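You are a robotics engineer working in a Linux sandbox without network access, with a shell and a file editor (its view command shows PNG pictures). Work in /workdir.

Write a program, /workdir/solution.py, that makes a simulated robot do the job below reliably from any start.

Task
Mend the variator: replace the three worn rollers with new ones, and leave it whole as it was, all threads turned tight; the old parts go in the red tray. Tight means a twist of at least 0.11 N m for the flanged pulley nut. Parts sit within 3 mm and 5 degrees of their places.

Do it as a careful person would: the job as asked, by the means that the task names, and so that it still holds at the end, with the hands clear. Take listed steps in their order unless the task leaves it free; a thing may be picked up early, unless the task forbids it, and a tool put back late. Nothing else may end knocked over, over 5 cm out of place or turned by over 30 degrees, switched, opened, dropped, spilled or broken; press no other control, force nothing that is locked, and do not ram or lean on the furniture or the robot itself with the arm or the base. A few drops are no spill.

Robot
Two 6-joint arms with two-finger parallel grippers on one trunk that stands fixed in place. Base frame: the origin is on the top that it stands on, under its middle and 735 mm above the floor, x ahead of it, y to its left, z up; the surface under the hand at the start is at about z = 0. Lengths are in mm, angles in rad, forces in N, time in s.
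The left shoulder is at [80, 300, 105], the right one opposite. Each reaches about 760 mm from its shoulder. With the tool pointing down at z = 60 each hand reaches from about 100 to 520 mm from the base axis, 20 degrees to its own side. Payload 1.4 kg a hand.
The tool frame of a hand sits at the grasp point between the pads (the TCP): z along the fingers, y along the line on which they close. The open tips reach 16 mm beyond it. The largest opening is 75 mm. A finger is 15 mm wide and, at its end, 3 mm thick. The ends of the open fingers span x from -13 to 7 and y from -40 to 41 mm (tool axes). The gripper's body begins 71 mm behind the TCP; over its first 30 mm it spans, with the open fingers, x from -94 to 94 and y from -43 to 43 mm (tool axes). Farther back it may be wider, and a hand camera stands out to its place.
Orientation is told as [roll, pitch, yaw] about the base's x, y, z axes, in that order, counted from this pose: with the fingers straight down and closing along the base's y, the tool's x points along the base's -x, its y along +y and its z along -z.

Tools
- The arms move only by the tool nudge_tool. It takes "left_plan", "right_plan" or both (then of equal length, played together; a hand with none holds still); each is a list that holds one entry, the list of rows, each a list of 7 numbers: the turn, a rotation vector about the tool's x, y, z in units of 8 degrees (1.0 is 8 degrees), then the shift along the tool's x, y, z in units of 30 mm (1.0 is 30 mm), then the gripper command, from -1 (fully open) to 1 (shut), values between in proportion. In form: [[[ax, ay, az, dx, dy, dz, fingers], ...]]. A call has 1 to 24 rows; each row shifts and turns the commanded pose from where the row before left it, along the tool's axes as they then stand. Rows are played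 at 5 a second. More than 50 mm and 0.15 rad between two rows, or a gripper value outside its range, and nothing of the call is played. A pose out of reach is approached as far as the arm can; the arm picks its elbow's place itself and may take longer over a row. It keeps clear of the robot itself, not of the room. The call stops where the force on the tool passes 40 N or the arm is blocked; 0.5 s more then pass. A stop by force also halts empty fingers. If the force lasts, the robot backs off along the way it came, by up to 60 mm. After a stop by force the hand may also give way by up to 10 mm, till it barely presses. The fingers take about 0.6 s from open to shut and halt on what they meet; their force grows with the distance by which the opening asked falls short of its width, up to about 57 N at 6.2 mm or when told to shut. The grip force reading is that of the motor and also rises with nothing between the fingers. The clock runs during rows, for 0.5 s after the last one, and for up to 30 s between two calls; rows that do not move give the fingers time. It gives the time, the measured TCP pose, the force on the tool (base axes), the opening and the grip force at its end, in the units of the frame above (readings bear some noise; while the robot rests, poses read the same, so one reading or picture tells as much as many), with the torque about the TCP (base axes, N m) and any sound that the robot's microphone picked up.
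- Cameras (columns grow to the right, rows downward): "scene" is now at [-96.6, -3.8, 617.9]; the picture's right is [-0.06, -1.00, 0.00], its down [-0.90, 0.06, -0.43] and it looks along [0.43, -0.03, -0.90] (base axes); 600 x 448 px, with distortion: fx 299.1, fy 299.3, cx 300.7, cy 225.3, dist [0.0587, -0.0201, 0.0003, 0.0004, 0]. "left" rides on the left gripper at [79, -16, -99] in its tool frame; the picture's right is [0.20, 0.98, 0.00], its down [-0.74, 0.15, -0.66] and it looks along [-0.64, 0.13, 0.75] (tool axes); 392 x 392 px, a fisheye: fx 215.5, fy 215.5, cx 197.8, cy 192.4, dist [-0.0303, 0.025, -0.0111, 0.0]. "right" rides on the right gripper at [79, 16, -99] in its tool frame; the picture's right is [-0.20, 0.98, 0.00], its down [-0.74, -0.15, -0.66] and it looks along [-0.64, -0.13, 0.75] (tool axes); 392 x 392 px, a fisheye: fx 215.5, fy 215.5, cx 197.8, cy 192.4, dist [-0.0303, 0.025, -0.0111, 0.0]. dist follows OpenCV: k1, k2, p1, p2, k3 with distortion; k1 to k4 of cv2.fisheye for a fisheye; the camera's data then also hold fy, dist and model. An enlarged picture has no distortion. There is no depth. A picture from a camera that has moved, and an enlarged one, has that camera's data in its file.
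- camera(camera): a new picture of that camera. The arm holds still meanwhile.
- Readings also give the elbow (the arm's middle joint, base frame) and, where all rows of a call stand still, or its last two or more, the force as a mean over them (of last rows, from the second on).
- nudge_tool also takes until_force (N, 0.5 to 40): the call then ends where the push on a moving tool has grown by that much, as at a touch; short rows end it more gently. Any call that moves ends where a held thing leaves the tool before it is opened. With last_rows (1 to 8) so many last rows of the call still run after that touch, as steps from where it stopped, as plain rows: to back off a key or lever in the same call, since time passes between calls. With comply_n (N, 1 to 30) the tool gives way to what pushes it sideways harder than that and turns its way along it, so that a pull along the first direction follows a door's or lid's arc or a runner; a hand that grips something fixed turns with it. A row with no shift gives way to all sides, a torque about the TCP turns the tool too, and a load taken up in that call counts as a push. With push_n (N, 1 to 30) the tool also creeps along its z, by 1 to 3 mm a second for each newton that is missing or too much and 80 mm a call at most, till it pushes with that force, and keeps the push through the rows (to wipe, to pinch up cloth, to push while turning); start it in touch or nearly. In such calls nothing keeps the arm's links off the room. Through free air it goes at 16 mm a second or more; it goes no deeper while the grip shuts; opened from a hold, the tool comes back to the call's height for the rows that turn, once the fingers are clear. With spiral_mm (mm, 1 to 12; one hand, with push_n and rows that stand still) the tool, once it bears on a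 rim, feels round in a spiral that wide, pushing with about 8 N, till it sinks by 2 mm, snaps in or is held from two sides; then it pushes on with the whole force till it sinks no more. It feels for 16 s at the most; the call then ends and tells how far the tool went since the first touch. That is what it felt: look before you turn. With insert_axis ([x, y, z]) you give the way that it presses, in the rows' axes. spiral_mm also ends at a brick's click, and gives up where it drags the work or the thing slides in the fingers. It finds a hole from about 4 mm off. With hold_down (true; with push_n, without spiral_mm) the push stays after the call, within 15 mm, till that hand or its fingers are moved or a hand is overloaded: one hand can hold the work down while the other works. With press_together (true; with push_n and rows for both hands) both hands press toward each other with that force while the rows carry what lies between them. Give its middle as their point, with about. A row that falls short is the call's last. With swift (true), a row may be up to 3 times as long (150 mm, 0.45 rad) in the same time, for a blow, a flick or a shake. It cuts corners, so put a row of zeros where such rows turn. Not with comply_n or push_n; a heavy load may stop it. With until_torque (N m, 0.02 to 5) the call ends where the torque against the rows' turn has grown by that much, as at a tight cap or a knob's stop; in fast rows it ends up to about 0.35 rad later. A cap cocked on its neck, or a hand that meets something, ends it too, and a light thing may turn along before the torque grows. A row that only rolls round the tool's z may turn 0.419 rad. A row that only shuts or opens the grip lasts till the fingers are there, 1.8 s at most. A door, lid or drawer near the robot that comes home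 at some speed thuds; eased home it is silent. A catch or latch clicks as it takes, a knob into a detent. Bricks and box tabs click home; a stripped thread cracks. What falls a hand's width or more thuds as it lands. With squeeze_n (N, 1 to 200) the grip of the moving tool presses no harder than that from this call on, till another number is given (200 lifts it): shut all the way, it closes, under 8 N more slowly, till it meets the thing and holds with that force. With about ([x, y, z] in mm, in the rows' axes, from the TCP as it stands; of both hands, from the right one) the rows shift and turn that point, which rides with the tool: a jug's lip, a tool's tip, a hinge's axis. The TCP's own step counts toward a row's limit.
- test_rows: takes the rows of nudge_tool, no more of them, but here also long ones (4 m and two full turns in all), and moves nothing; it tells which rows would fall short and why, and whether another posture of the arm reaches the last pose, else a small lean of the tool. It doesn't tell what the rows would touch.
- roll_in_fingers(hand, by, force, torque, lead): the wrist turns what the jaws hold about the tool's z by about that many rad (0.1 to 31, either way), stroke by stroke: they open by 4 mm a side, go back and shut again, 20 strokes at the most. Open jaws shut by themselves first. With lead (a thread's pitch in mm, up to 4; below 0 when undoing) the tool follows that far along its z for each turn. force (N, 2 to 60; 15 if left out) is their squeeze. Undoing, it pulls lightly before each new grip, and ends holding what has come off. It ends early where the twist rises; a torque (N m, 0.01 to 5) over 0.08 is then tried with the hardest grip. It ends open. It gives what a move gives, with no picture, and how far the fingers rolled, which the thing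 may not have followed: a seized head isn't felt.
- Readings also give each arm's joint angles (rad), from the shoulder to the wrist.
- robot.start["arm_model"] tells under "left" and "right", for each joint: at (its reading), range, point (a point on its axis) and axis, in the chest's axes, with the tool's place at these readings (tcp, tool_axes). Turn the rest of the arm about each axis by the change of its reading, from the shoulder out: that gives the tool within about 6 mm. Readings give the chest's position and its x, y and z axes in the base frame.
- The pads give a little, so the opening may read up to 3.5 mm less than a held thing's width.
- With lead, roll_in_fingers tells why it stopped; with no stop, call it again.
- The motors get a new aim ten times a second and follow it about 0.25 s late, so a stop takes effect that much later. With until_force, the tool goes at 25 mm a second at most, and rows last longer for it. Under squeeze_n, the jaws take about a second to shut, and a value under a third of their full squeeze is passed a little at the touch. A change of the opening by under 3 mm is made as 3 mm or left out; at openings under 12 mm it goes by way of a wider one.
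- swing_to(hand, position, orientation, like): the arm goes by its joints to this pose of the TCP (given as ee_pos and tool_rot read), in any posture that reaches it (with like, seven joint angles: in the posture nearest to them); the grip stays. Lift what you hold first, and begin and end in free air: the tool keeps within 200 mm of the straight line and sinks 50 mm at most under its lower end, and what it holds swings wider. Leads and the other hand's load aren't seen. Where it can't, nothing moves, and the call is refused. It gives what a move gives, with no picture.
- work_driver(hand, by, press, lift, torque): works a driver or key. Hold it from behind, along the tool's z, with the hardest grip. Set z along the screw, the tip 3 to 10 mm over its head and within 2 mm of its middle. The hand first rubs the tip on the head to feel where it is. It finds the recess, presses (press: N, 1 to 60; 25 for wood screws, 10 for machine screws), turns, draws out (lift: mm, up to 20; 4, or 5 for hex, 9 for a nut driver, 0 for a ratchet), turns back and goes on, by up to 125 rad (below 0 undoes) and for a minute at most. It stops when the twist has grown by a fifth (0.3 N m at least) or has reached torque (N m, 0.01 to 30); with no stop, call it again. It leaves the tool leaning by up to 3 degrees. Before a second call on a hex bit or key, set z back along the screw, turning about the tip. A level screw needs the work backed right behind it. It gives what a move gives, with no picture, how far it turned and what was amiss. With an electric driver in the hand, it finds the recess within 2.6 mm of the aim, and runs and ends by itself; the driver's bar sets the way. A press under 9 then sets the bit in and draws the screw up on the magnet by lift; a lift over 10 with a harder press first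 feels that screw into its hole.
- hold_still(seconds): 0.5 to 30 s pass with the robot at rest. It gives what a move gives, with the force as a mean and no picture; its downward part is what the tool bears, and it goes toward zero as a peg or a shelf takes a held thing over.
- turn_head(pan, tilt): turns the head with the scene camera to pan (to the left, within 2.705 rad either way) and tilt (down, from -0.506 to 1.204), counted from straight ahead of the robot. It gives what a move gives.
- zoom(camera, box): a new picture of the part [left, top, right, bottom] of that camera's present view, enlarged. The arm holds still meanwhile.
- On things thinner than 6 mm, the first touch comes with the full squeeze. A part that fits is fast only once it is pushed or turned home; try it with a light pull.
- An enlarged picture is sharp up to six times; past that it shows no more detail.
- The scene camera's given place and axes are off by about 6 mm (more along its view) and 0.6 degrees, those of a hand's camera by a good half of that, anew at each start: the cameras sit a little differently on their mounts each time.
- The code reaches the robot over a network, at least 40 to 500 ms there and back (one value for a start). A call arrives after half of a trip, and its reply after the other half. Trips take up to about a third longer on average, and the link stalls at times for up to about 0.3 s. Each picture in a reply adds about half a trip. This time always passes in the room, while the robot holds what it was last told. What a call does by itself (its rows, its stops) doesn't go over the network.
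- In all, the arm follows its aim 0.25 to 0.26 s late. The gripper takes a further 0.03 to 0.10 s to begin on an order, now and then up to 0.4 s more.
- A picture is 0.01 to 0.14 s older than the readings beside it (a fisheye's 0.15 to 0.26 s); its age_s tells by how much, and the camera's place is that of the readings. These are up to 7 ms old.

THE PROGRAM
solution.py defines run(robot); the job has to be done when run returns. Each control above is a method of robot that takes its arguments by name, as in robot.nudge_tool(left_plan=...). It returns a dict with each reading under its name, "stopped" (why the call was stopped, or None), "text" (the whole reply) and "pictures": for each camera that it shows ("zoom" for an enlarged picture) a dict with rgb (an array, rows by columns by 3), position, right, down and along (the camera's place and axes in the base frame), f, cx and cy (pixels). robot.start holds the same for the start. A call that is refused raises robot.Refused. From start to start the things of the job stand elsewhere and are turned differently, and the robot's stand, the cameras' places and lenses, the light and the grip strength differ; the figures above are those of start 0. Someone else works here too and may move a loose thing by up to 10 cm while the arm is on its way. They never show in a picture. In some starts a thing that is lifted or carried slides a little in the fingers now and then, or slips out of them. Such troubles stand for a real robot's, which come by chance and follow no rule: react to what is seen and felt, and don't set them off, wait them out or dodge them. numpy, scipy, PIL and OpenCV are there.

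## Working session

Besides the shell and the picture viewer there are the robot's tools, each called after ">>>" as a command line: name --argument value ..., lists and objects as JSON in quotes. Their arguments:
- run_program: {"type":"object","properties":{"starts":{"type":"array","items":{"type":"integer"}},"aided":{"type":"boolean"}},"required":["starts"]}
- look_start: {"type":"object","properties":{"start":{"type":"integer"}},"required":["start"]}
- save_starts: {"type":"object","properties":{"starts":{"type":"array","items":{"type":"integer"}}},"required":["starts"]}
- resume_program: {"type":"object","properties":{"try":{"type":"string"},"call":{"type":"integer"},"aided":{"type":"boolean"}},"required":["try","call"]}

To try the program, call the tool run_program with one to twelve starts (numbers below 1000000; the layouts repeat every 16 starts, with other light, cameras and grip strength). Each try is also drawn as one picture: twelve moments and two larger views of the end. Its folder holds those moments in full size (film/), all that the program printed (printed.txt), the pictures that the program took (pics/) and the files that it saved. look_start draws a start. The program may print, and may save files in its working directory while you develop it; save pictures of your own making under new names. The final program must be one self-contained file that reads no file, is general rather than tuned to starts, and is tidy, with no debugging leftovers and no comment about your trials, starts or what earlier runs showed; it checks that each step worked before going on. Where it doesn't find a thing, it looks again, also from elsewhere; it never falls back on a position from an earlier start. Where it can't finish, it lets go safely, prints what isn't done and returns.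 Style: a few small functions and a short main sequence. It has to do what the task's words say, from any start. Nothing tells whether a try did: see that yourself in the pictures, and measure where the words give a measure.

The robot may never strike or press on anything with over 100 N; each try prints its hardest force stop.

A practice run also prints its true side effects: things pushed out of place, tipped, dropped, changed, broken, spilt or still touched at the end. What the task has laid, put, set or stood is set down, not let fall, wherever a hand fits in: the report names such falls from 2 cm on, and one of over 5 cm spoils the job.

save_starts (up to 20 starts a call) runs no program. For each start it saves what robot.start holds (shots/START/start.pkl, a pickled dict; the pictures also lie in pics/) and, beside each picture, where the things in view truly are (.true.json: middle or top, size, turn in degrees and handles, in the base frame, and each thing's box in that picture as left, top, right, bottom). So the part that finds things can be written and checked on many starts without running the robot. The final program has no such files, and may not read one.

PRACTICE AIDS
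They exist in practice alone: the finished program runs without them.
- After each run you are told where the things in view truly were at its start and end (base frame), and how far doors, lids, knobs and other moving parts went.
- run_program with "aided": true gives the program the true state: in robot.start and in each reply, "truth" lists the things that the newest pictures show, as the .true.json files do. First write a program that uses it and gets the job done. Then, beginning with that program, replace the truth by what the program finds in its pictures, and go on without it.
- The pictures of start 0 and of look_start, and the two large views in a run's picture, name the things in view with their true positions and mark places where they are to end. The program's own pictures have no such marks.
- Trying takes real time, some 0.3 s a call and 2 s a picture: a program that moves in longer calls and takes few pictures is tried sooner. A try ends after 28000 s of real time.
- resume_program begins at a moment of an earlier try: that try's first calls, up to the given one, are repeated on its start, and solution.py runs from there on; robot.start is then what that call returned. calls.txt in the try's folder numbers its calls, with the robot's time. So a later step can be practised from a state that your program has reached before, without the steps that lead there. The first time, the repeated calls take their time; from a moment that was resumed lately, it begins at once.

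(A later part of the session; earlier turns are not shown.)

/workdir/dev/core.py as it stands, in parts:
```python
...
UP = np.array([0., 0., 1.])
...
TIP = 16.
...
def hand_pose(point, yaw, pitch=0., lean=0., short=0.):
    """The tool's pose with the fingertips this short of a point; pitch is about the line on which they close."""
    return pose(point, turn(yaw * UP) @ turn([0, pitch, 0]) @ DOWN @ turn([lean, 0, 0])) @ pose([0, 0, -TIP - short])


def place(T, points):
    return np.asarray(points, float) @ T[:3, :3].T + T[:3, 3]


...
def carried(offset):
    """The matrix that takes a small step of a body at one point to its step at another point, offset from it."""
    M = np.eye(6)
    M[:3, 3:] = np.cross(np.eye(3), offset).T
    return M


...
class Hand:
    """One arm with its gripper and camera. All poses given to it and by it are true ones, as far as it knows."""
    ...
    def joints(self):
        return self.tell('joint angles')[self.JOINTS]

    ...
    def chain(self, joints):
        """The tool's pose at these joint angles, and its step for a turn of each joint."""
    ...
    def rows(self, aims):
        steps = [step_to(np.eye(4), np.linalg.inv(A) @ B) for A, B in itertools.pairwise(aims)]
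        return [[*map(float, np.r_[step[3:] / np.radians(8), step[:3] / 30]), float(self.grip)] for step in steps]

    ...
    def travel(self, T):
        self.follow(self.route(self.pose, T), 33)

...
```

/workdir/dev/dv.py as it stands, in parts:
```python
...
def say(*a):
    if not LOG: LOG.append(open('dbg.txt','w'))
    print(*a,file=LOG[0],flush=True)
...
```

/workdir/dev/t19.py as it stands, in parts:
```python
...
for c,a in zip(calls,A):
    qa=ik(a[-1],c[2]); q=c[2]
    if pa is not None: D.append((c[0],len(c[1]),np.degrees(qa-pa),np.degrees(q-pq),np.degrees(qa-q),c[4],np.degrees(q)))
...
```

```bash
cd /workdir; sed -n '/put_in_new_rollers/,$p' runs/015_start2/dbg.txt | cut -c1-150 | grep -v 'find_posts\|roller_grips\|> read_ch' | head -150
```

```text
> put_in_new_rollers #241
  = {'new': [0, 2, 4], 'worn': [], 'none': [1, 3, 5]} posts -60.0
      #244 t518 l tip[269.9 -22.9 143.1] rpy[ -0.6  -6.8 -56.3] F[-1.  3. -2.] Tz0.03 w75.1  18  
    sight #246 met 0.89 jump [-1.87 -0.9  -2.88  1.4  -1.68 -1.45]
      #247 t523 l tip[272.8 -18.5 139.9] rpy[-2.9 -1.5 11.6] F[ 3. -3.  1.] Tz0.0 w75.1  15  
    sight #248 met 0.90 jump [-1.38  0.61  0.08 -0.42  0.26 -0.39]
      #249 t530 l tip[272.3 -19.9 142.7] rpy[   4.1   -1.6 -124.3] F[ 2. -2.  2.] Tz0.02 w75.1  23  
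    sight #250 met 0.97 jump [-0.56 -0.54 -0.74  0.1  -0.12  0.16]
> inspect_roller #250
      #251 t536 l tip[419.5  51.5 141.8] rpy[  0.2 -13.1 -35.5] F[-3.  2. -2.] Tz-0.04 w75.1  20  
  inspect_roller = [418.3   55.99   6.37] z [ 0.76 -0.65 -0.03]
> pick_roller #252
      #254 t539 l tip[419.7  51.7 141.8] rpy[  0.1 -13.2 -35.4] F[-1.  1.  1.] Tz0.02 w28.1  1  
      #255 t545 l tip[419.2  55.9  46. ] rpy[  -5.9    0.4 -129.9] F[-6.  4. -1.] Tz0.05 w28.1  24  
    locate #256 met 1.00 at [418.12  57.26  10.02] z [ 0.76 -0.65 -0.01] yaw 49.2 shift [-0.19  1.27  3.65 -3.38  1.09 -0.43]
      #257 t548 l tip[418.9  58.5  26.8] rpy[  -7.8    0.1 -130.9] F[ 1. -2.  1.] Tz0.04 w28.1  4  
      #258 t550 l tip[417.9  58.4  24.1] rpy[  -8.     0.  -130.7] F[ 4. -2.  1.] Tz0.02 w28.1  5  
      #259 t552 l tip[418.1  56.4  26.7] rpy[  -7.8    0.1 -131. ] F[ 2. -0. -0.] Tz0.02 w28.1  6  
      #260 t554 l tip[418.5  56.7  29.5] rpy[  -7.9    0.1 -130.7] F[0. 0. 2.] Tz-0.02 w28.1  5  
      #261 t556 l tip[415.8  58.5  22.9] rpy[  -8.7    0.  -130.8] F[-2.  2. -0.] Tz0.0 w28.1  5  
    go  (0.8,) miss [ 2.47 -1.34  4.61 -0.44 -0.51 -0.05]
    locate #262 met 0.94 at [416.74  55.72   8.78] z [ 0.73 -0.68 -0.06] yaw 47.3 shift [-1.38 -1.54 -1.24  3.27  0.87 -2.04]
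      #263 t558 l tip[417.6  55.   12.6] rpy[  -8.1   -0.3 -132.6] F[-5.  3. -1.] Tz-0.01 w28.1  3  
      #264 t560 l tip[418.7  54.   11.9] rpy[  -7.7   -0.3 -132.6] F[ 1. -1.  1.] Tz0.01 w28.1  4  
      #265 t561 l tip[417.9  55.5  12.3] rpy[  -8.2   -0.4 -132.8] F[-2.  2.  0.] Tz0.01 w28.1  5  
      #266 t563 l tip[416.4  56.1   8.9] rpy[  -8.6   -0.4 -132.9] F[ 0. -0.  1.] Tz0.03 w28.1  5  
      #267 t565 l tip[415.3  56.8   6.1] rpy[  -8.8   -0.4 -132.8] F[ 1. -2.  1.] Tz-0.02 w28.1  5  
    go  (0.8,) miss [ 1.55 -1.26  4.16 -0.24 -0.85 -0.02]
      #268 t567 l tip[415.3  56.9   6.5] rpy[  -8.8   -0.3 -132.7] F[1. 0. 0.] Tz-0.02 w14.3  1 {'squeeze_n': 30} 
      #269 t569 l tip[416.1  56.3  35.1] rpy[  -8.6   -0.3 -132.8] F[-5.  4. -2.] Tz-0.02 w14.3  5  
    locate #270 met 0.98 at [416.2   55.73  38.08] z [-0.71  0.68  0.16] yaw 46.6 shift [-0.26 -0.34  0.47 -0.    1.14 -0.61]
> seat_roller #270
> enter_channel #270
      #271 t576 l tip[321.2   6.8 137.7] rpy[-4.3 -3.8  3. ] F[ 3. -1.  0.] Tz-0.03 w14.3  24  
      #272 t578 l tip[302.8  -0.2 106.3] rpy[-0.5 -0.2 30.2] F[0. 0. 0.] Tz0.02 w14.3  8  
    sight #273 met 0.91 jump [ 0.94  1.39  1.45 -0.19 -0.19  0.03]
      #274 t581 l tip[295.   -2.5  88.2] rpy[ 0.5 -0.2 29.9] F[ 2. -0.  0.] Tz0.01 w14.3  4  
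      #275 t583 l tip[297.8  -4.1  92.6] rpy[-0.2 -0.2 30.2] F[ 0. -1. -0.] Tz-0.01 w14.3  6  
      #276 t585 l tip[294.9  -3.3  89.8] rpy[ 0.4 -0.2 29.9] F[ 2. -0.  0.] Tz0.0 w14.3  5  
      #277 t587 l tip[297.7  -4.8  96.4] rpy[-0.4 -0.3 30.1] F[ 1. -1.  0.] Tz0.01 w14.3  6  
      #278 t589 l tip[296.7  -4.1  94.2] rpy[-0.  -0.2 29.9] F[ 0. -0.  0.] Tz-0.02 w14.3  4  
    go  (1.2,) miss [-0.06  0.42 -1.16 -0.09  0.2   0.1 ]
    sight #279 met 0.95 jump [-0.08 -0.12 -0.05  0.04 -0.05  0.03]
      #280 t591 l tip[295.6  -3.   82.5] rpy[ 0.4 -0.2 30.1] F[ 1. -1.  0.] Tz-0.02 w14.3  3  
      #281 t593 l tip[297.5  -2.9  85.3] rpy[ 0.2 -0.3 30.3] F[-0. -1.  1.] Tz-0.02 w14.3  6  
      #282 t595 l tip[297.1  -5.3  86.2] rpy[-0.2 -0.4 29.9] F[ 2. -1.  1.] Tz-0.03 w14.3  5  
      #283 t597 l tip[295.4  -2.7  82.4] rpy[ 0.6 -0.1 30. ] F[0. 0. 1.] Tz0.02 w14.3  5  
      #284 t599 l tip[297.1  -4.3  82.6] rpy[ 0.1 -0.3 30. ] F[ 1. -1.  2.] Tz0.01 w14.3  6  
    go  (0.5,) miss [-0.46  0.58  1.9  -0.19  0.2   0.09]
      #285 t601 l tip[297.   -2.9  70.6] rpy[ 0.3 -0.2 30.2] F[-1. -1.  0.] Tz0.0 w14.3  5  
    go {'pace': 3} (inf,) miss [-0.33 -0.83  0.35 -0.35  0.02 -0.19]
      #286 t602 l tip[296.6  -3.1  70.7] rpy[ 0.3 -0.2 30.2] F[ 0. -1.  1.] Tz0.02 w22.1  1  
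> leave_channel #286
      #287 t604 l tip[297.8  -4.4  91. ] rpy[ 0.  -0.2 30.2] F[-2.  2.  0.] Tz0.0 w22.1  4  
      #288 t606 l tip[302.2  -2.  107. ] rpy[-0.5 -0.5 30.4] F[-2.  0. -1.] Tz0.06 w22.1  4  
    go   miss [ 0.88  0.62 -0.07  0.31  0.44 -0.12]
      #289 t610 l tip[395.2 296.3  97.9] rpy[-0.4  1.  -0. ] F[-0.  0.  1.] Tz0.0 w22.1  16  
  = {'new': [0, 1, 2, 4], 'worn': [], 'none': [3, 5]} posts -60.0
> inspect_roller #291
      #292 t615 l tip[361.8 122.4 139.6] rpy[ -0.5  -3.6 -30.3] F[-3.  2. -2.] Tz0.04 w22.1  12  
  inspect_roller = [353.49 124.33  17.09] z [ 0.64 -0.76 -0.03]
> pick_roller #293
      #295 t618 l tip[362.2 122.2 138.8] rpy[ -0.5  -3.2 -30.5] F[-3.  2. -2.] Tz0.04 w28.1  1  
      #296 t623 l tip[354.7 123.6  57.4] rpy[   0.1   -0.3 -139.5] F[-1.  2.  1.] Tz0.01 w28.1  20  
    locate #297 met 1.00 at [353.47 122.76  18.13] z [ 0.63 -0.78 -0.02] yaw 39.1 shift [-0.02 -1.57  1.04 -0.62 -0.23 -1.07]
      #298 t625 l tip[352.9 124.6  33. ] rpy[   0.7   -0.1 -140.8] F[ 1. -1.  2.] Tz0.01 w28.1  4  
      #299 t628 l tip[351.6 125.   33.9] rpy[   0.4   -0.3 -141. ] F[ 1.  0. -1.] Tz-0.01 w28.1  6  
      #300 t630 l tip[354.5 121.8  37.2] rpy[   1.1    0.1 -141.1] F[ 0. -0.  1.] Tz0.01 w28.1  6  
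      #301 t632 l tip[352.5 123.   33.5] rpy[   0.7   -0.  -141.1] F[-0.  1.  0.] Tz-0.02 w28.1  5  
      #302 t634 l tip[355.3 122.4  37.9] rpy[   1.1    0.1 -140.9] F[ 1. -0.  0.] Tz0.04 w28.1  6  
    go  (0.8,) miss [-1.81  0.34 -2.24  0.76  0.76 -0.03]
    locate #303 met 1.00 at [354.15 123.68  18.99] z [ 0.64 -0.77 -0.02] yaw 39.5 shift [ 0.68  0.92  0.86  0.15 -0.38  0.36]
      #304 t636 l tip[354.3 123.2  23. ] rpy[   0.6   -0.  -140.8] F[-1.  0.  1.] Tz-0.02 w28.1  4  
      #305 t638 l tip[353.4 124.1  19.5] rpy[   0.4   -0.1 -140.8] F[ 1. -1.  1.] Tz-0.02 w28.1  4  
      #306 t640 l tip[354.7 123.3  20.8] rpy[   0.6   -0.  -140.6] F[0. 0. 1.] Tz-0.03 w28.1  5  
    go  (0.8,) miss [-0.59  0.38 -0.31  0.45  0.35  0.07]
      #307 t642 l tip[353.5 124.1  18.4] rpy[   0.3   -0.3 -140.6] F[-1.  1.  0.] Tz0.01 w14.3  1 {'squeeze_n': 30} 
      #308 t644 l tip[353.1 124.2  43.2] rpy[   0.3   -0.3 -140.5] F[ 0.  0. -1.] Tz-0.03 w14.3  5  
    locate #309 met 0.72 at [352.77 124.16  42.87] z [-0.63  0.77  0.02] yaw 39.3 shift [-0.48 -0.13 -0.96  0.96  1.5  -0.17]
> seat_roller #309
> enter_channel #309
      #310 t650 l tip[239.4   0.2 105.7] rpy[  0.2 -16.2 -30. ] F[ 1. -1.  0.] Tz-0.02 w14.3  24  
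      #311 t651 l tip[239.4   0.2 105.8] rpy[  0.2 -16.2 -30. ] F[ 2. -2.  1.] Tz-0.02 w14.3  2  
    sight #312 met 0.89 jump [ 0.02  0.54 -0.07  0.22  0.17 -0.14]
      #313 t654 l tip[244.1  -4.5  95.3] rpy[  0.  -16.4 -29.9] F[-1. -2.  1.] Tz0.03 w14.3  3  
      #314 t656 l tip[243.8  -2.3  91.7] rpy[  0.5 -15.8 -29.9] F[ 0. -0.  1.] Tz-0.01 w14.3  5  
      #315 t658 l tip[243.4  -2.7  93.6] rpy[  0.4 -15.9 -30. ] F[-0. -1.  1.] Tz-0.01 w14.3  6  
    go  (1.2,) miss [ 0.54 -0.58  0.62 -0.36  0.06  0.02]
    sight #316 met 0.87 jump [-0.6  -0.73  0.06  0.02 -0.   -0.07]
      #317 t660 l tip[245.1  -4.3  88. ] rpy[  0.3 -16.1 -29.7] F[-0. -1.  0.] Tz0.02 w14.3  3  
      #318 t662 l tip[244.3  -3.6  85.6] rpy[  0.4 -16.  -29.8] F[ 1. -0.  1.] Tz0.0 w14.3  5  
      #319 t664 l tip[243.7  -2.2  84.9] rpy[  0.6 -15.7 -30.1] F[ 0. -1.  2.] Tz0.03 w14.3  5  
      #320 t666 l tip[244.4  -4.6  86.6] rpy[  0.3 -16.1 -30. ] F[1. 0. 1.] Tz0.03 w14.3  5  
      #321 t668 l tip[243.   -2.8  84.2] rpy[  0.5 -15.7 -29.7] F[ 1. -0.  1.] Tz-0.04 w14.3  5  
    go  (0.5,) miss [ 0.88 -0.49  1.54 -0.54 -0.02 -0.32]
      #322 t670 l tip[245.3  -3.3  73.3] rpy[  0.2 -16.2 -29.9] F[-1. -1. -0.] Tz0.03 w14.3  6  
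    go {'pace': 3} (inf,) miss [-1.36  0.08 -1.03 -0.06  0.3  -0.03]
      #323 t671 l tip[245.4  -3.2  73.3] rpy[  0.4 -16.2 -29.9] F[-0. -1.  0.] Tz-0.01 w22.1  1  
> leave_channel #323
      #324 t673 l tip[245.5  -3.1  90.5] rpy[  0.5 -16.  -30. ] F[-1.  3. -1.] Tz0.0 w22.1  4  
      #325 t675 l tip[240.1   1.2 106.9] rpy[  0.4 -16.  -30.1] F[ 1.  1. -2.] Tz-0.03 w22.1  4  
    go   miss [ 0.23 -1.29 -0.37  0.09  0.04  0.11]
      #326 t679 l tip[394.7 294.6 100.6] rpy[-0.4  0.8  0.3] F[-1.  0.  2.] Tz0.0 w22.1  18  
  = {'new': [0, 1, 2, 3, 4], 'worn': [], 'none': [5]} posts -60.0
> inspect_roller #328
      #329 t686 l tip[147.1  37.4 137.9] rpy[ -0.6   0.1 -77.7] F[-0.  3. -1.] Tz0.04 w22.1  18  
  inspect_roller = [116.14  29.66  12.39] z [ 1.    0.09 -0.01]
> pick_roller #330
      #332 t689 l tip[147.2  37.1 138. ] rpy[ -0.6   0.  -77.7] F[-1.  0. -2.] Tz0.02 w28.1  1  
      #333 t691 l tip[117.1  30.2  52.2] rpy[  0.4   0.  -85.4] F[1. 0. 1.] Tz-0.06 w28.1  8  
   !! locate the left camera does not show the part where it should be
> put_in_new_rollers #334
      #335 t697 l tip[394.4 295.   97.6] rpy[0.6 0.9 0.1] F[ 2. -1.  1.] Tz0.0 w28.1  20  
  = {'new': [0, 1, 2, 3, 4], 'worn': [], 'none': [5]} posts -60.0
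> inspect_roller #337
      #338 t703 l tip[179.1  99.9 141.8] rpy[ -0.7  -0.2 -59.5] F[-0.  1. -0.] Tz0.0 w28.1  16  
  inspect_roller = [179.69  99.27   9.35] z [ 0.54 -0.84 -0.03]
> pick_roller #339
      #341 t706 l tip[179.1  99.8 141.8] rpy[ -0.7  -0.2 -59.5] F[-1.  2. -1.] Tz-0.06 w28.1  1  
      #342 t710 l tip[180.7  97.6  47.8] rpy[  -0.    -0.3 -146.7] F[-0.  1.  1.] Tz0.03 w28.1  18  
    locate #343 met 1.00 at [180.64  97.56  11.19] z [ 0.54 -0.84 -0.02] yaw 32.4 shift [ 0.95 -1.71  1.84 -0.93 -0.11 -0.27]
      #344 t712 l tip[180.   97.9  27.7] rpy[  -0.2   -0.3 -147.7] F[ 0. -0.  1.] Tz0.03 w28.1  4  
    go  (0.8,) miss [ 0.59 -0.31  0.97 -0.01 -0.34  0.15]
    locate #345 met 1.00 at [180.12  96.88  10.51] z [ 0.53 -0.85 -0.01] yaw 32.3 shift [-0.52 -0.68 -0.69  0.05 -0.18 -0.15]
      #346 t715 l tip[180.4  96.7  13.2] rpy[  -0.1   -0.3 -147.7] F[ 0. -0.  2.] Tz0.0 w28.1  3  
    go  (0.8,) miss [-0.25  0.14 -1.19  0.08 -0.27 -0.01]
      #347 t716 l tip[180.   97.   12.2] rpy[  -0.3   -0.3 -147.9] F[-0.  1.  0.] Tz-0.03 w14.3  1 {'squeeze_n': 30} 
      #348 t718 l tip[179.9  98.8  37. ] rpy[  -0.1   -0.3 -147.8] F[ 0.  0. -1.] Tz-0.02 w14.3  5  
    locate #349 met 1.00 at [179.45  98.71  35.  ] z [-0.53  0.85  0.02] yaw 32.3 shift [-0.49 -0.11 -0.37  0.72  0.34  0.05]
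> seat_roller #349
> enter_channel #349
      #350 t723 l tip[271.5 -56.9 107.9] rpy[  0.3  -4.  -90.8] F[-3.  6. -2.] Tz-0.01 w14.3  16  
    sight #351 met 0.95 jump [-0.9  -0.83 -0.14 -0.14 -0.14 -0.24]
      #352 t726 l tip[270.1 -47.8  89.8] rpy[  0.   -3.6 -89.6] F[ 2. -3.  2.] Tz-0.01 w14.3  4  
      #353 t728 l tip[270.  -48.7  93.3] rpy[  0.1  -4.  -89.7] F[ 3. -4.  2.] Tz0.03 w14.3  6  
    go  (1.2,) miss [ 0.8  -0.01  0.67 -0.02  0.07 -0.31]
    sight #354 met 0.92 jump [ 0.08  0.52 -1.07  0.21 -0.04 -0.01]
      #355 t731 l tip[270.7 -48.4  86.5] rpy[  0.2  -3.6 -89.9] F[ 2. -4. -0.] Tz-0.01 w14.3  2  
      #356 t733 l tip[271.4 -50.3  87. ] rpy[  0.5  -4.  -89.9] F[ 1. -2.  1.] Tz0.03 w14.3  5  
      #357 t734 l tip[271.8 -48.9  89.8] rpy[  0.3  -4.  -90.1] F[ 1. -2.  0.] Tz0.01 w14.3  5  
   !! go something is in the way of the left hand
> put_in_new_rollers #357
      #358 t739 l tip[395.6 296.   98.9] rpy[0.2 1.  0. ] F[-0. -0.  1.] Tz-0.03 w14.3  19  
  = {'new': [0, 1, 2, 3, 4], 'worn': [], 'none': [5]} posts -60.0
```

```bash
cd /workdir/dev; sed -i 's/q=c\[2\]$/q=ik(c[3],c[2])/' t19.py; grep -n "q=" t19.py | head -3; sed -i 's/qa=ik(a\[-1\],c\[2\]); q=c\[2\]/qa=ik(a[-1],c[2]); q=ik(c[3],c[2])/' t19.py;  python3 t19.py 015_start2 left 255 322 | cut -c1-150
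```

```text
10:        at,J=h.chain(q); q=q+np.linalg.lstsq(J,step_to(at,T),rcond=None)[0]
30:pa,pq=None,None
32:    qa=ik(a[-1],c[2]); q=ik(c[3],c[2])
initial aim [ 0.19 -0.27  5.   -0.12 -0.11 -0.03] [396.69 296.03 119.7 ]
mean [-0.01 -0.05  4.66 -0.   -0.03 -0.03] std [0.96 1.22 2.82 0.33 0.3  0.3 ]
fk err [0.24 0.27 0.32 0.06 0.06 0.05]
255 24 daim [  5.27   5.45  14.1   -0.14   0.06 -89.96] dq [  5.28   6.41  12.37   0.82   0.26 -89.23] lag [-0.34  0.14 -0.81  0.79 -0.26 -0.35]
257 4 daim [-0.04  2.11  1.34 -1.11  0.01 -1.03] dq [-0.28  1.71  1.53 -1.36 -0.08 -1.27] lag [-0.1   0.55 -0.99  1.04 -0.17 -0.12]
258 5 daim [ 0.35  0.01 -0.18  0.1   0.    0.45] dq [ 0.03  0.2   0.28 -0.2  -0.13  0.12] lag [ 0.22  0.35 -1.45  1.34 -0.04  0.21]
259 6 daim [ 0.1   0.03 -0.86  0.61  0.    0.  ] dq [ 0.24  0.07 -0.73  0.43  0.11  0.04] lag [ 0.08  0.31 -1.59  1.53 -0.15  0.18]
260 5 daim [-0.24  0.01 -0.19  0.24 -0.    0.03] dq [-0.07  0.19 -0.97  0.83 -0.03  0.21] lag [-0.09  0.13 -0.81  0.94 -0.12 -0.  ]
261 5 daim [-0.03 -0.01  0.49 -0.34  0.   -0.44] dq [ 0.    0.1   1.42 -0.71 -0.1  -0.1 ] lag [-0.12  0.02 -1.75  1.31 -0.02 -0.35]
263 3 daim [ 0.35 -0.1   2.96 -3.24  0.01 -1.8 ] dq [ 0.18  0.02  2.18 -2.76 -0.05 -1.66] lag [ 0.05 -0.11 -0.96  0.84  0.03 -0.49]
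264 4 daim [-0.03 -0.01  0.58 -0.37  0.   -0.14] dq [ 0.01 -0.1   0.29 -0.59 -0.01 -0.04] lag [ 0.02 -0.02 -0.66  1.05  0.04 -0.59]
265 5 daim [-0.09 -0.01  0.46  0.08  0.   -0.11] dq [-0.11  0.2  -0.4   0.73 -0.06 -0.26] lag [ 0.04 -0.23  0.2   0.4   0.11 -0.45]
266 5 daim [ 0.16 -0.01  0.51 -0.36  0.    0.37] dq [ 0.07  0.12  0.62 -0.34  0.02 -0.06] lag [ 0.13 -0.36  0.08  0.38  0.09 -0.02]
267 5 daim [ 0.01  0.   -0.33  0.15 -0.    0.21] dq [ 0.01 -0.08  0.8  -0.55 -0.01  0.11] lag [ 0.13 -0.28 -1.04  1.08  0.1   0.08]
268 1 daim [ 0. -0.  0. -0.  0.  0.] dq [ 0.04 -0.04  0.    0.03  0.1   0.11] lag [ 0.1  -0.23 -1.04  1.05  0.   -0.03]
269 5 daim [-0.02  0.21 -6.68  6.37 -0.    0.06] dq [-0.01 -0.09 -6.36  6.29  0.   -0.06] lag [ 0.08  0.07 -1.35  1.14 -0.    0.08]
271 24 daim [  3.45 -18.7    5.34  -1.97   0.16 139.21] dq [  3.6  -17.92   5.27  -2.15   0.26 139.3 ] lag [-0.06 -0.71 -1.28  1.31 -0.1  -0.02]
272 8 daim [ 1.55 -0.96 11.65 -4.01  0.76 28.67] dq [ 1.24 -2.27 11.03 -3.45  0.42 28.51] lag [ 0.24  0.59 -0.66  0.75  0.24  0.14]
274 4 daim [ 1.23 -0.06  3.47 -2.81 -0.    1.12] dq [ 1.35  0.2   4.14 -3.11  0.19  1.09] lag [ 0.12  0.33 -1.34  1.05  0.04  0.17]
275 6 daim [-0.2   0.03 -1.17  0.67 -0.    0.01] dq [-0.18  0.06 -1.12  0.43 -0.09  0.12] lag [ 0.1   0.3  -1.38  1.28  0.13  0.06]
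276 5 daim [ 0.22  0.   -0.08  0.28  0.   -0.33] dq [ 0.25 -0.04  0.71 -0.15  0.06 -0.11] lag [ 0.07  0.34 -2.18  1.72  0.07 -0.17]
277 6 daim [-0.29  0.03 -0.79  0.41 -0.    0.16] dq [-0.15 -0.04 -1.48  0.75 -0.    0.04] lag [-0.07  0.41 -1.49  1.38  0.07 -0.05]
278 4 daim [-0.   -0.02  0.81 -0.41  0.   -0.09] dq [ 0.02  0.1   0.37 -0.11 -0.03 -0.1 ] lag [-0.09  0.28 -1.05  1.07  0.1  -0.03]
280 3 daim [-0.07 -0.05  2.27 -2.05 -0.    0.06] dq [-0.03 -0.05  2.71 -2.24 -0.02  0.07] lag [-0.13  0.28 -1.49  1.27  0.12 -0.04]
281 6 daim [-0.02  0.01 -0.48  0.18 -0.   -0.19] dq [-0.19  0.02 -0.69  0.42  0.06 -0.02] lag [ 0.04  0.27 -1.28  1.02  0.06 -0.21]
282 5 daim [ 0.33 -0.01  0.19 -0.21  0.   -0.03] dq [ 0.3  -0.04 -0.16 -0.21  0.02 -0.03] lag [ 0.06  0.31 -0.94  1.02  0.05 -0.21]
283 5 daim [-0.26 -0.01  0.41 -0.06 -0.    0.13] dq [-0.11  0.15  0.68  0.   -0.04 -0.07] lag [-0.09  0.15 -1.21  0.96  0.08 -0.01]
284 6 daim [-0.02  0.01 -0.52  0.15 -0.    0.2 ] dq [-0.01 -0.   -0.06 -0.46 -0.01 -0.  ] lag [-0.1   0.16 -1.66  1.57  0.09  0.19]
285 5 daim [-0.02 -0.09  2.77 -2.54 -0.    0.07] dq [-0.14 -0.02  2.74 -2.49 -0.    0.14] lag [ 0.02  0.09 -1.63  1.51  0.09  0.12]
286 1 daim [0. 0. 0. 0. 0. 0.] dq [ 0.06 -0.04  0.03  0.   -0.    0.06] lag [-0.04  0.13 -1.67  1.51  0.09  0.06]
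287 4 daim [-0.01  0.14 -4.49  4.13 -0.   -0.07] dq [-0.01  0.14 -4.84  4.4  -0.01 -0.01] lag [-0.04  0.13 -1.32  1.24  0.1  -0.  ]
288 4 daim [-0.85  0.08 -3.79  3.11 -0.01 -0.95] dq [-0.65  0.03 -3.75  3.18  0.1  -0.53] lag [-0.23  0.18 -1.35  1.17 -0.   -0.43]
289 16 daim [-44.26  -1.59   5.67  -2.09  -1.31 -74.55] dq [-44.41  -2.39   5.96  -2.16  -1.1  -74.79] lag [-0.08  0.97 -1.64  1.24 -0.22 -0.18]
292 12 daim [ 29.33  -0.42 -10.37   5.95   0.02  -1.14] dq [29.34 -0.34 -9.83  5.51 -0.23 -0.91] lag [-0.09  0.89 -2.17  1.68  0.03 -0.41]
295 1 daim [-0.  0.  0.  0.  0. -0.] dq [ 0.02  0.57 -0.6   0.44 -0.01 -0.16] lag [-0.11  0.33 -1.57  1.24  0.04 -0.25]
296 20 daim [   7.24  -11.89   36.15  -20.27    0.05 -101.93] dq [   7.24  -11.19   34.35  -19.45    0.01 -101.85] lag [-0.11 -0.38  0.23  0.43  0.08 
298 4 daim [ 0.2  -0.05  5.16 -5.87 -0.   -1.48] dq [ 0.01  0.04  5.68 -6.3  -0.02 -1.28] lag [ 0.07 -0.47 -0.29  0.85  0.1  -0.53]
299 6 daim [ 0.19  0.01 -0.64  0.48  0.    0.09] dq [ 0.04 -0.06 -0.15  0.53 -0.05 -0.15] lag [ 0.22 -0.4  -0.77  0.81  0.15 -0.29]
300 6 daim [ 0.12  0.01 -0.41 -0.12 -0.    0.13] dq [ 0.24 -0.   -0.71 -0.04  0.18  0.15] lag [ 0.1  -0.39 -0.47  0.73 -0.04 -0.32]
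301 5 daim [-0.13 -0.    0.35 -0.12 -0.    0.06] dq [ 0.02  0.06  0.77 -0.47 -0.04  0.01] lag [-0.06 -0.46 -0.89  1.09 -0.   -0.27]
302 6 daim [-0.11  0.01 -0.52  0.45 -0.    0.05] dq [-0.18 -0.01 -0.99  0.65  0.04  0.06] lag [ 0.02 -0.43 -0.42  0.89 -0.04 -0.29]
304 4 daim [-0.05  1.7   1.86 -2.49  0.    0.5 ] dq [ 0.    1.15  2.01 -2.63  0.    0.04] lag [-0.03  0.11 -0.57  1.03 -0.04  0.18]
305 4 daim [-0.03 -0.01  0.61 -0.7   0.   -0.08] dq [-0.08  0.09  0.7  -0.65 -0.09 -0.08] lag [ 0.01  0.01 -0.66  0.97  0.05  0.18]
306 5 daim [-0.01  0.   -0.24  0.09  0.    0.22] dq [ 0.03  0.14 -0.47  0.19  0.09  0.26] lag [-0.02 -0.12 -0.42  0.88 -0.04  0.13]
307 1 daim [ 0. -0.  0. -0.  0.  0.] dq [-0.08  0.16  0.33 -0.15 -0.16 -0.09] lag [ 0.06 -0.28 -0.75  1.03  0.12  0.23]
308 5 daim [-0.   -2.34 -4.73  5.87  0.01 -0.02] dq [ 0.02 -1.63 -3.77  5.34 -0.01  0.14] lag [ 0.03 -0.99 -1.71  1.56  0.15  0.07]
310 24 daim [ 22.33  -3.22  -9.77  -1.13   8.9  131.91] dq [ 22.14  -3.74 -10.27  -0.54   8.73 131.68] lag [ 0.22 -0.47 -1.21  0.96  0.31  0.31]
311 2 daim [-0.  0.  0.  0.  0. -0.] dq [-0.    0.   -0.02  0.02  0.   -0.  ] lag [ 0.22 -0.47 -1.19  0.94  0.31  0.31]
313 3 daim [-0.45  1.99  1.35 -2.61 -0.01 -0.05] dq [-0.21  1.03  1.16 -2.73 -0.01 -0.  ] lag [-0.01  0.49 -1.    1.06  0.31  0.26]
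314 5 daim [-0.05 -0.    0.22  0.04 -0.   -0.11] dq [-0.08  0.28  0.4   0.03  0.1   0.02] lag [ 0.02  0.2  -1.18  1.06  0.21  0.13]
315 6 daim [ 0.2   0.01 -0.58  0.39  0.    0.07] dq [ 0.05 -0.1  -0.29  0.28 -0.09 -0.08] lag [ 0.17  0.32 -1.47  1.17  0.3   0.28]
317 3 daim [-0.32 -0.04  1.87 -2.03 -0.   -0.14] dq [-0.19  0.26  0.99 -1.47  0.1   0.12] lag [ 0.04  0.01 -0.58  0.61  0.2   0.02]
318 5 daim [ 0.24 -0.01  0.49 -0.2   0.   -0.18] dq [ 0.05 -0.06  0.61 -0.43 -0.02 -0.04] lag [ 0.23  0.06 -0.7   0.83  0.22 -0.12]
319 5 daim [ 0.02  0.   -0.05  0.15  0.   -0.06] dq [-0.03  0.02  0.11  0.21 -0.02 -0.26] lag [ 0.28  0.04 -0.85  0.78  0.24  0.08]
320 5 daim [ 0.05  0.   -0.18 -0.03  0.    0.46] dq [ 0.1   0.03 -0.38 -0.12 -0.    0.14] lag [ 0.23  0.02 -0.66  0.87  0.24  0.39]
321 5 daim [-0.2  -0.    0.17  0.13 -0.    0.05] dq [ 0.01 -0.03  0.54 -0.04  0.03  0.35] lag [ 0.03  0.04 -1.03  1.04  0.21  0.09]
322 6 daim [-0.06 -0.06  2.84 -3.26 -0.   -0.57] dq [-0.24 -0.    2.57 -3.21 -0.12 -0.54] lag [ 0.21 -0.02 -0.76  0.99  0.33  0.06]
```

```bash
cd /workdir; cat > solution.py <<'E'
import sys; sys.path.insert(0,'/workdir/dev')
from dv import *
def run(robot):
    H=[Hand(robot,s) for s in('left','right')]; rng=np.random.default_rng(1)
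    for h,at in zip(H,([425,230,100],[340,-300,70])): h.travel(hand_pose(at,0.))
    r=robot.hold_still(seconds=0.5)
    for h in H: h.reply=r
    q0=[h.joints.copy() for h in H]; aim=[q.copy() for q in q0]; U=[];Js=[]
    for h,q in zip(H,q0):
        T,J=h.chain(q); J=carried(T[:3,2]*TIP)@J; Js.append(J); u=np.zeros(6); u[[2,3]]=np.linalg.lstsq(J[:3][:,[2,3]],UP,rcond=None)[0]; U.append(u); say('per 10mm',np.degrees(u*10))
    def to(offs):
        plan={}
        for k,h in enumerate(H):
            qs=[aim[k]]+[q0[k]+o(k) for o in offs]; aim[k]=qs[-1]; plan[h.side+'_plan']=[h.rows([h.chain(q)[0] for q in qs+qs[-1:]])]
        r=robot.nudge_tool(**plan)
        for h in H: h.reply=r
        return [place(h.reading,[0,0,TIP])[[0,2]] for h in H]
    C=dict(cur=[4.5,7.5,4.5,0],up8=[8,8,4,0],fast10=[10,10,0],slow10=[10,10,8,6,4,2,0],dec=[12,12,6,2.5,.8,0],dith=[5,-4,3,-2,1,0],dith2=[4,-3,2.2,-1.5,1,-.5,0],over=[8,8,-1.5,0],fast16=[16,16,8,0],creep=[8,8,3,2,1.5,1,.5,0])
    for name,c in C.items():
        out=[]
        for i in range(9):
            j=np.radians(np.r_[0,0,rng.uniform(-.5,.5,2),0,0]); j2=np.radians(np.r_[0,0,rng.uniform(-.3,.3,2),0,0])
            p=to([lambda k:j2]+[(lambda k,a=a:U[k]*a+j) for a in c]); out.append([p[k]-(Js[k]@j)[[0,2]] for k in range(2)])
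        out=np.array(out)[1:]; say('%7s'%name,'std x,z L',out[:,0].std(0),'R',out[:,1].std(0),'mean',out[:,0].mean(0),out[:,1].mean(0))
E
```

```text
(no output)
```

>>> run_program --starts '[2,5]' --aided true

```text
start 2: the program ran to its end; ended at 221 s after 93 calls; force stops 0; side effects: none; picture: runs/016_start2/film.png
truly, at the start (base frame, mm): finned sheave middle [275.0, -20.0, 33.0], turned -90.0 degrees; sliding sheave middle [275.0, -20.0, 67.0], turned -90.0 degrees; green roller middle [358.0, 122.0, 20.0], turned -140.0 degrees; green roller middle [121.0, 27.0, 10.0], turned -85.0 degrees; green roller middle [422.0, 55.0, 10.0], turned -131.0 degrees; dark ramp plate middle [274.0, -20.0, 89.0], turned -90.0 degrees; flanged pulley nut middle [275.0, -20.0, 108.0], turned -90.0 degrees; red tray top [245.0, -203.0, 4.0], turned -118.0 degrees; red plug boot middle [362.0, 310.0, 40.0], turned 0.0 degrees; new spark plug middle [360.0, 260.0, 39.0], turned -90.0 degrees; tall head nut middle [370.0, 360.0, 32.0], turned -90.0 degrees; tall head nut middle [325.0, 360.0, 32.0], turned -90.0 degrees; thick head washer middle [285.0, 310.0, 27.0], turned -90.0 degrees; tall head nut middle [370.0, 410.0, 32.0], turned -90.0 degrees; thick head washer middle [285.0, 260.0, 27.0], turned -90.0 degrees; wooden peg board middle [300.0, 335.0, 15.0], turned -90.0 degrees
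truly, at the end (base frame, mm): finned sheave middle [275.0, -20.0, 33.0], turned -90.0 degrees; sliding sheave middle [275.0, -20.0, 67.0], turned -90.0 degrees; green roller middle [358.0, 122.0, 20.0], turned -140.0 degrees; green roller middle [121.0, 27.0, 10.0], turned -85.0 degrees; green roller middle [422.0, 55.0, 10.0], turned -131.0 degrees; dark ramp plate middle [274.0, -20.0, 89.0], turned -90.0 degrees; flanged pulley nut middle [275.0, -20.0, 108.0], turned -90.0 degrees; red tray top [245.0, -203.0, 4.0], turned -118.0 degrees; new spark plug middle [360.0, 260.0, 39.0], turned -90.0 degrees; red plug boot middle [362.0, 310.0, 40.0], turned 0.0 degrees; red tray middle [245.0, -203.0, 14.0], turned -118.0 degrees; tall head nut middle [370.0, 360.0, 32.0], turned -90.0 degrees; thick head washer middle [285.0, 260.0, 27.0], turned -90.0 degrees; thick head washer middle [285.0, 310.0, 27.0], turned -90.0 degrees; tall head nut middle [325.0, 360.0, 32.0], turned -90.0 degrees; wooden roller cradle middle [290.0, 142.0, 8.0], turned -99.0 degrees

start 5: the program ran to its end; ended at 199 s after 93 calls; force stops 0; side effects: none; picture: runs/016_start5/film.png
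truly, at the start (base frame, mm): finned sheave middle [275.0, -20.0, 33.0], turned -90.0 degrees; sliding sheave middle [275.0, -20.0, 67.0], turned -90.0 degrees; green roller middle [354.0, -117.0, 10.0], turned 31.0 degrees; green roller middle [149.0, 170.0, 20.0], turned -71.0 degrees; green roller middle [318.0, 163.0, 10.0], turned 162.0 degrees; dark ramp plate middle [274.0, -20.0, 89.0], turned -90.0 degrees; flanged pulley nut middle [275.0, -20.0, 108.0], turned -90.0 degrees; red tray top [294.0, -213.0, 4.0], turned -89.0 degrees; red plug boot middle [362.0, 310.0, 40.0], turned 0.0 degrees; new spark plug middle [360.0, 260.0, 39.0], turned -90.0 degrees; tall head nut middle [370.0, 360.0, 32.0], turned -90.0 degrees; tall head nut middle [325.0, 360.0, 32.0], turned -90.0 degrees; tall head nut middle [370.0, 410.0, 32.0], turned -90.0 degrees; thick head washer middle [285.0, 310.0, 27.0], turned -90.0 degrees; thick head washer middle [285.0, 260.0, 27.0], turned -90.0 degrees; wooden peg board middle [300.0, 335.0, 15.0], turned -90.0 degrees
truly, at the end (base frame, mm): finned sheave middle [275.0, -20.0, 33.0], turned -90.0 degrees; sliding sheave middle [275.0, -20.0, 67.0], turned -90.0 degrees; green roller middle [354.0, -117.0, 10.0], turned 31.0 degrees; green roller middle [149.0, 170.0, 20.0], turned -71.0 degrees; green roller middle [318.0, 163.0, 10.0], turned 162.0 degrees; dark ramp plate middle [274.0, -20.0, 89.0], turned -90.0 degrees; flanged pulley nut middle [275.0, -20.0, 108.0], turned -90.0 degrees; red tray top [294.0, -213.0, 4.0], turned -89.0 degrees; new spark plug middle [360.0, 260.0, 39.0], turned -90.0 degrees; red plug boot middle [362.0, 310.0, 40.0], turned 0.0 degrees; red tray middle [294.0, -213.0, 14.0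], turned -89.0 degrees; tall head nut middle [370.0, 360.0, 32.0], turned -90.0 degrees; thick head washer middle [285.0, 260.0, 27.0], turned -90.0 degrees; tall head nut middle [325.0, 360.0, 32.0], turned -90.0 degrees; thick head washer middle [285.0, 310.0, 27.0], turned -90.0 degrees; wooden peg board middle [300.0, 335.0, 15.0], turned -90.0 degrees
```

```bash
cd /workdir; cat runs/016_start*/dbg.txt
```

```text
per 10mm [ 0.    0.   -2.33  2.06  0.    0.  ]
per 10mm [ 0.    0.   -2.24  2.56  0.    0.  ]
    cur std x,z L [0.69 1.1 ] R [0.98 1.07] mean [425.2   98.31] [340.07  68.8 ]
    up8 std x,z L [0.57 1.09] R [0.67 0.56] mean [425.17  96.85] [339.29  68.21]
 fast10 std x,z L [0.57 1.12] R [0.65 0.78] mean [424.35  95.65] [339.13  68.95]
 slow10 std x,z L [0.79 1.15] R [0.64 0.79] mean [425.01  97.04] [339.27  69.65]
    dec std x,z L [0.44 1.14] R [0.54 0.87] mean [424.61  95.12] [339.61  69.86]
   dith std x,z L [0.67 1.43] R [0.62 0.5 ] mean [424.08  94.81] [338.42  67.47]
  dith2 std x,z L [0.5  1.17] R [0.64 0.46] mean [424.34  94.95] [339.31  67.99]
   over std x,z L [0.65 1.58] R [0.79 1.13] mean [424.4   94.92] [339.84  69.41]
 fast16 std x,z L [0.94 1.81] R [0.65 0.88] mean [423.88  94.71] [339.5   70.11]
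  creep std x,z L [0.44 1.01] R [0.44 0.51] mean [424.68  96.04] [338.74  69.57]
per 10mm [ 0.    0.   -2.33  2.07  0.    0.  ]
per 10mm [ 0.    0.   -2.24  2.55  0.    0.  ]
    cur std x,z L [0.29 0.73] R [0.54 0.98] mean [424.62  97.25] [339.84  68.71]
    up8 std x,z L [0.65 1.07] R [0.79 0.56] mean [424.68  96.46] [339.59  68.13]
 fast10 std x,z L [0.38 1.28] R [0.68 0.82] mean [424.44  95.17] [339.91  69.56]
 slow10 std x,z L [0.5  1.21] R [0.49 0.68] mean [424.58  95.67] [338.75  69.21]
    dec std x,z L [0.57 1.25] R [0.54 0.88] mean [424.38  95.81] [338.93  70.  ]
   dith std x,z L [0.77 0.98] R [0.51 0.69] mean [424.43  94.67] [338.15  68.27]
  dith2 std x,z L [0.25 0.51] R [0.54 0.4 ] mean [424.14  94.78] [338.87  68.07]
   over std x,z L [0.38 0.65] R [0.7  0.49] mean [424.39  94.81] [339.76  69.58]
 fast16 std x,z L [0.19 1.21] R [0.6  0.89] mean [424.67  96.08] [338.86  69.97]
  creep std x,z L [0.42 0.57] R [0.45 0.3 ] mean [424.77  94.48] [339.19  70.24]
```

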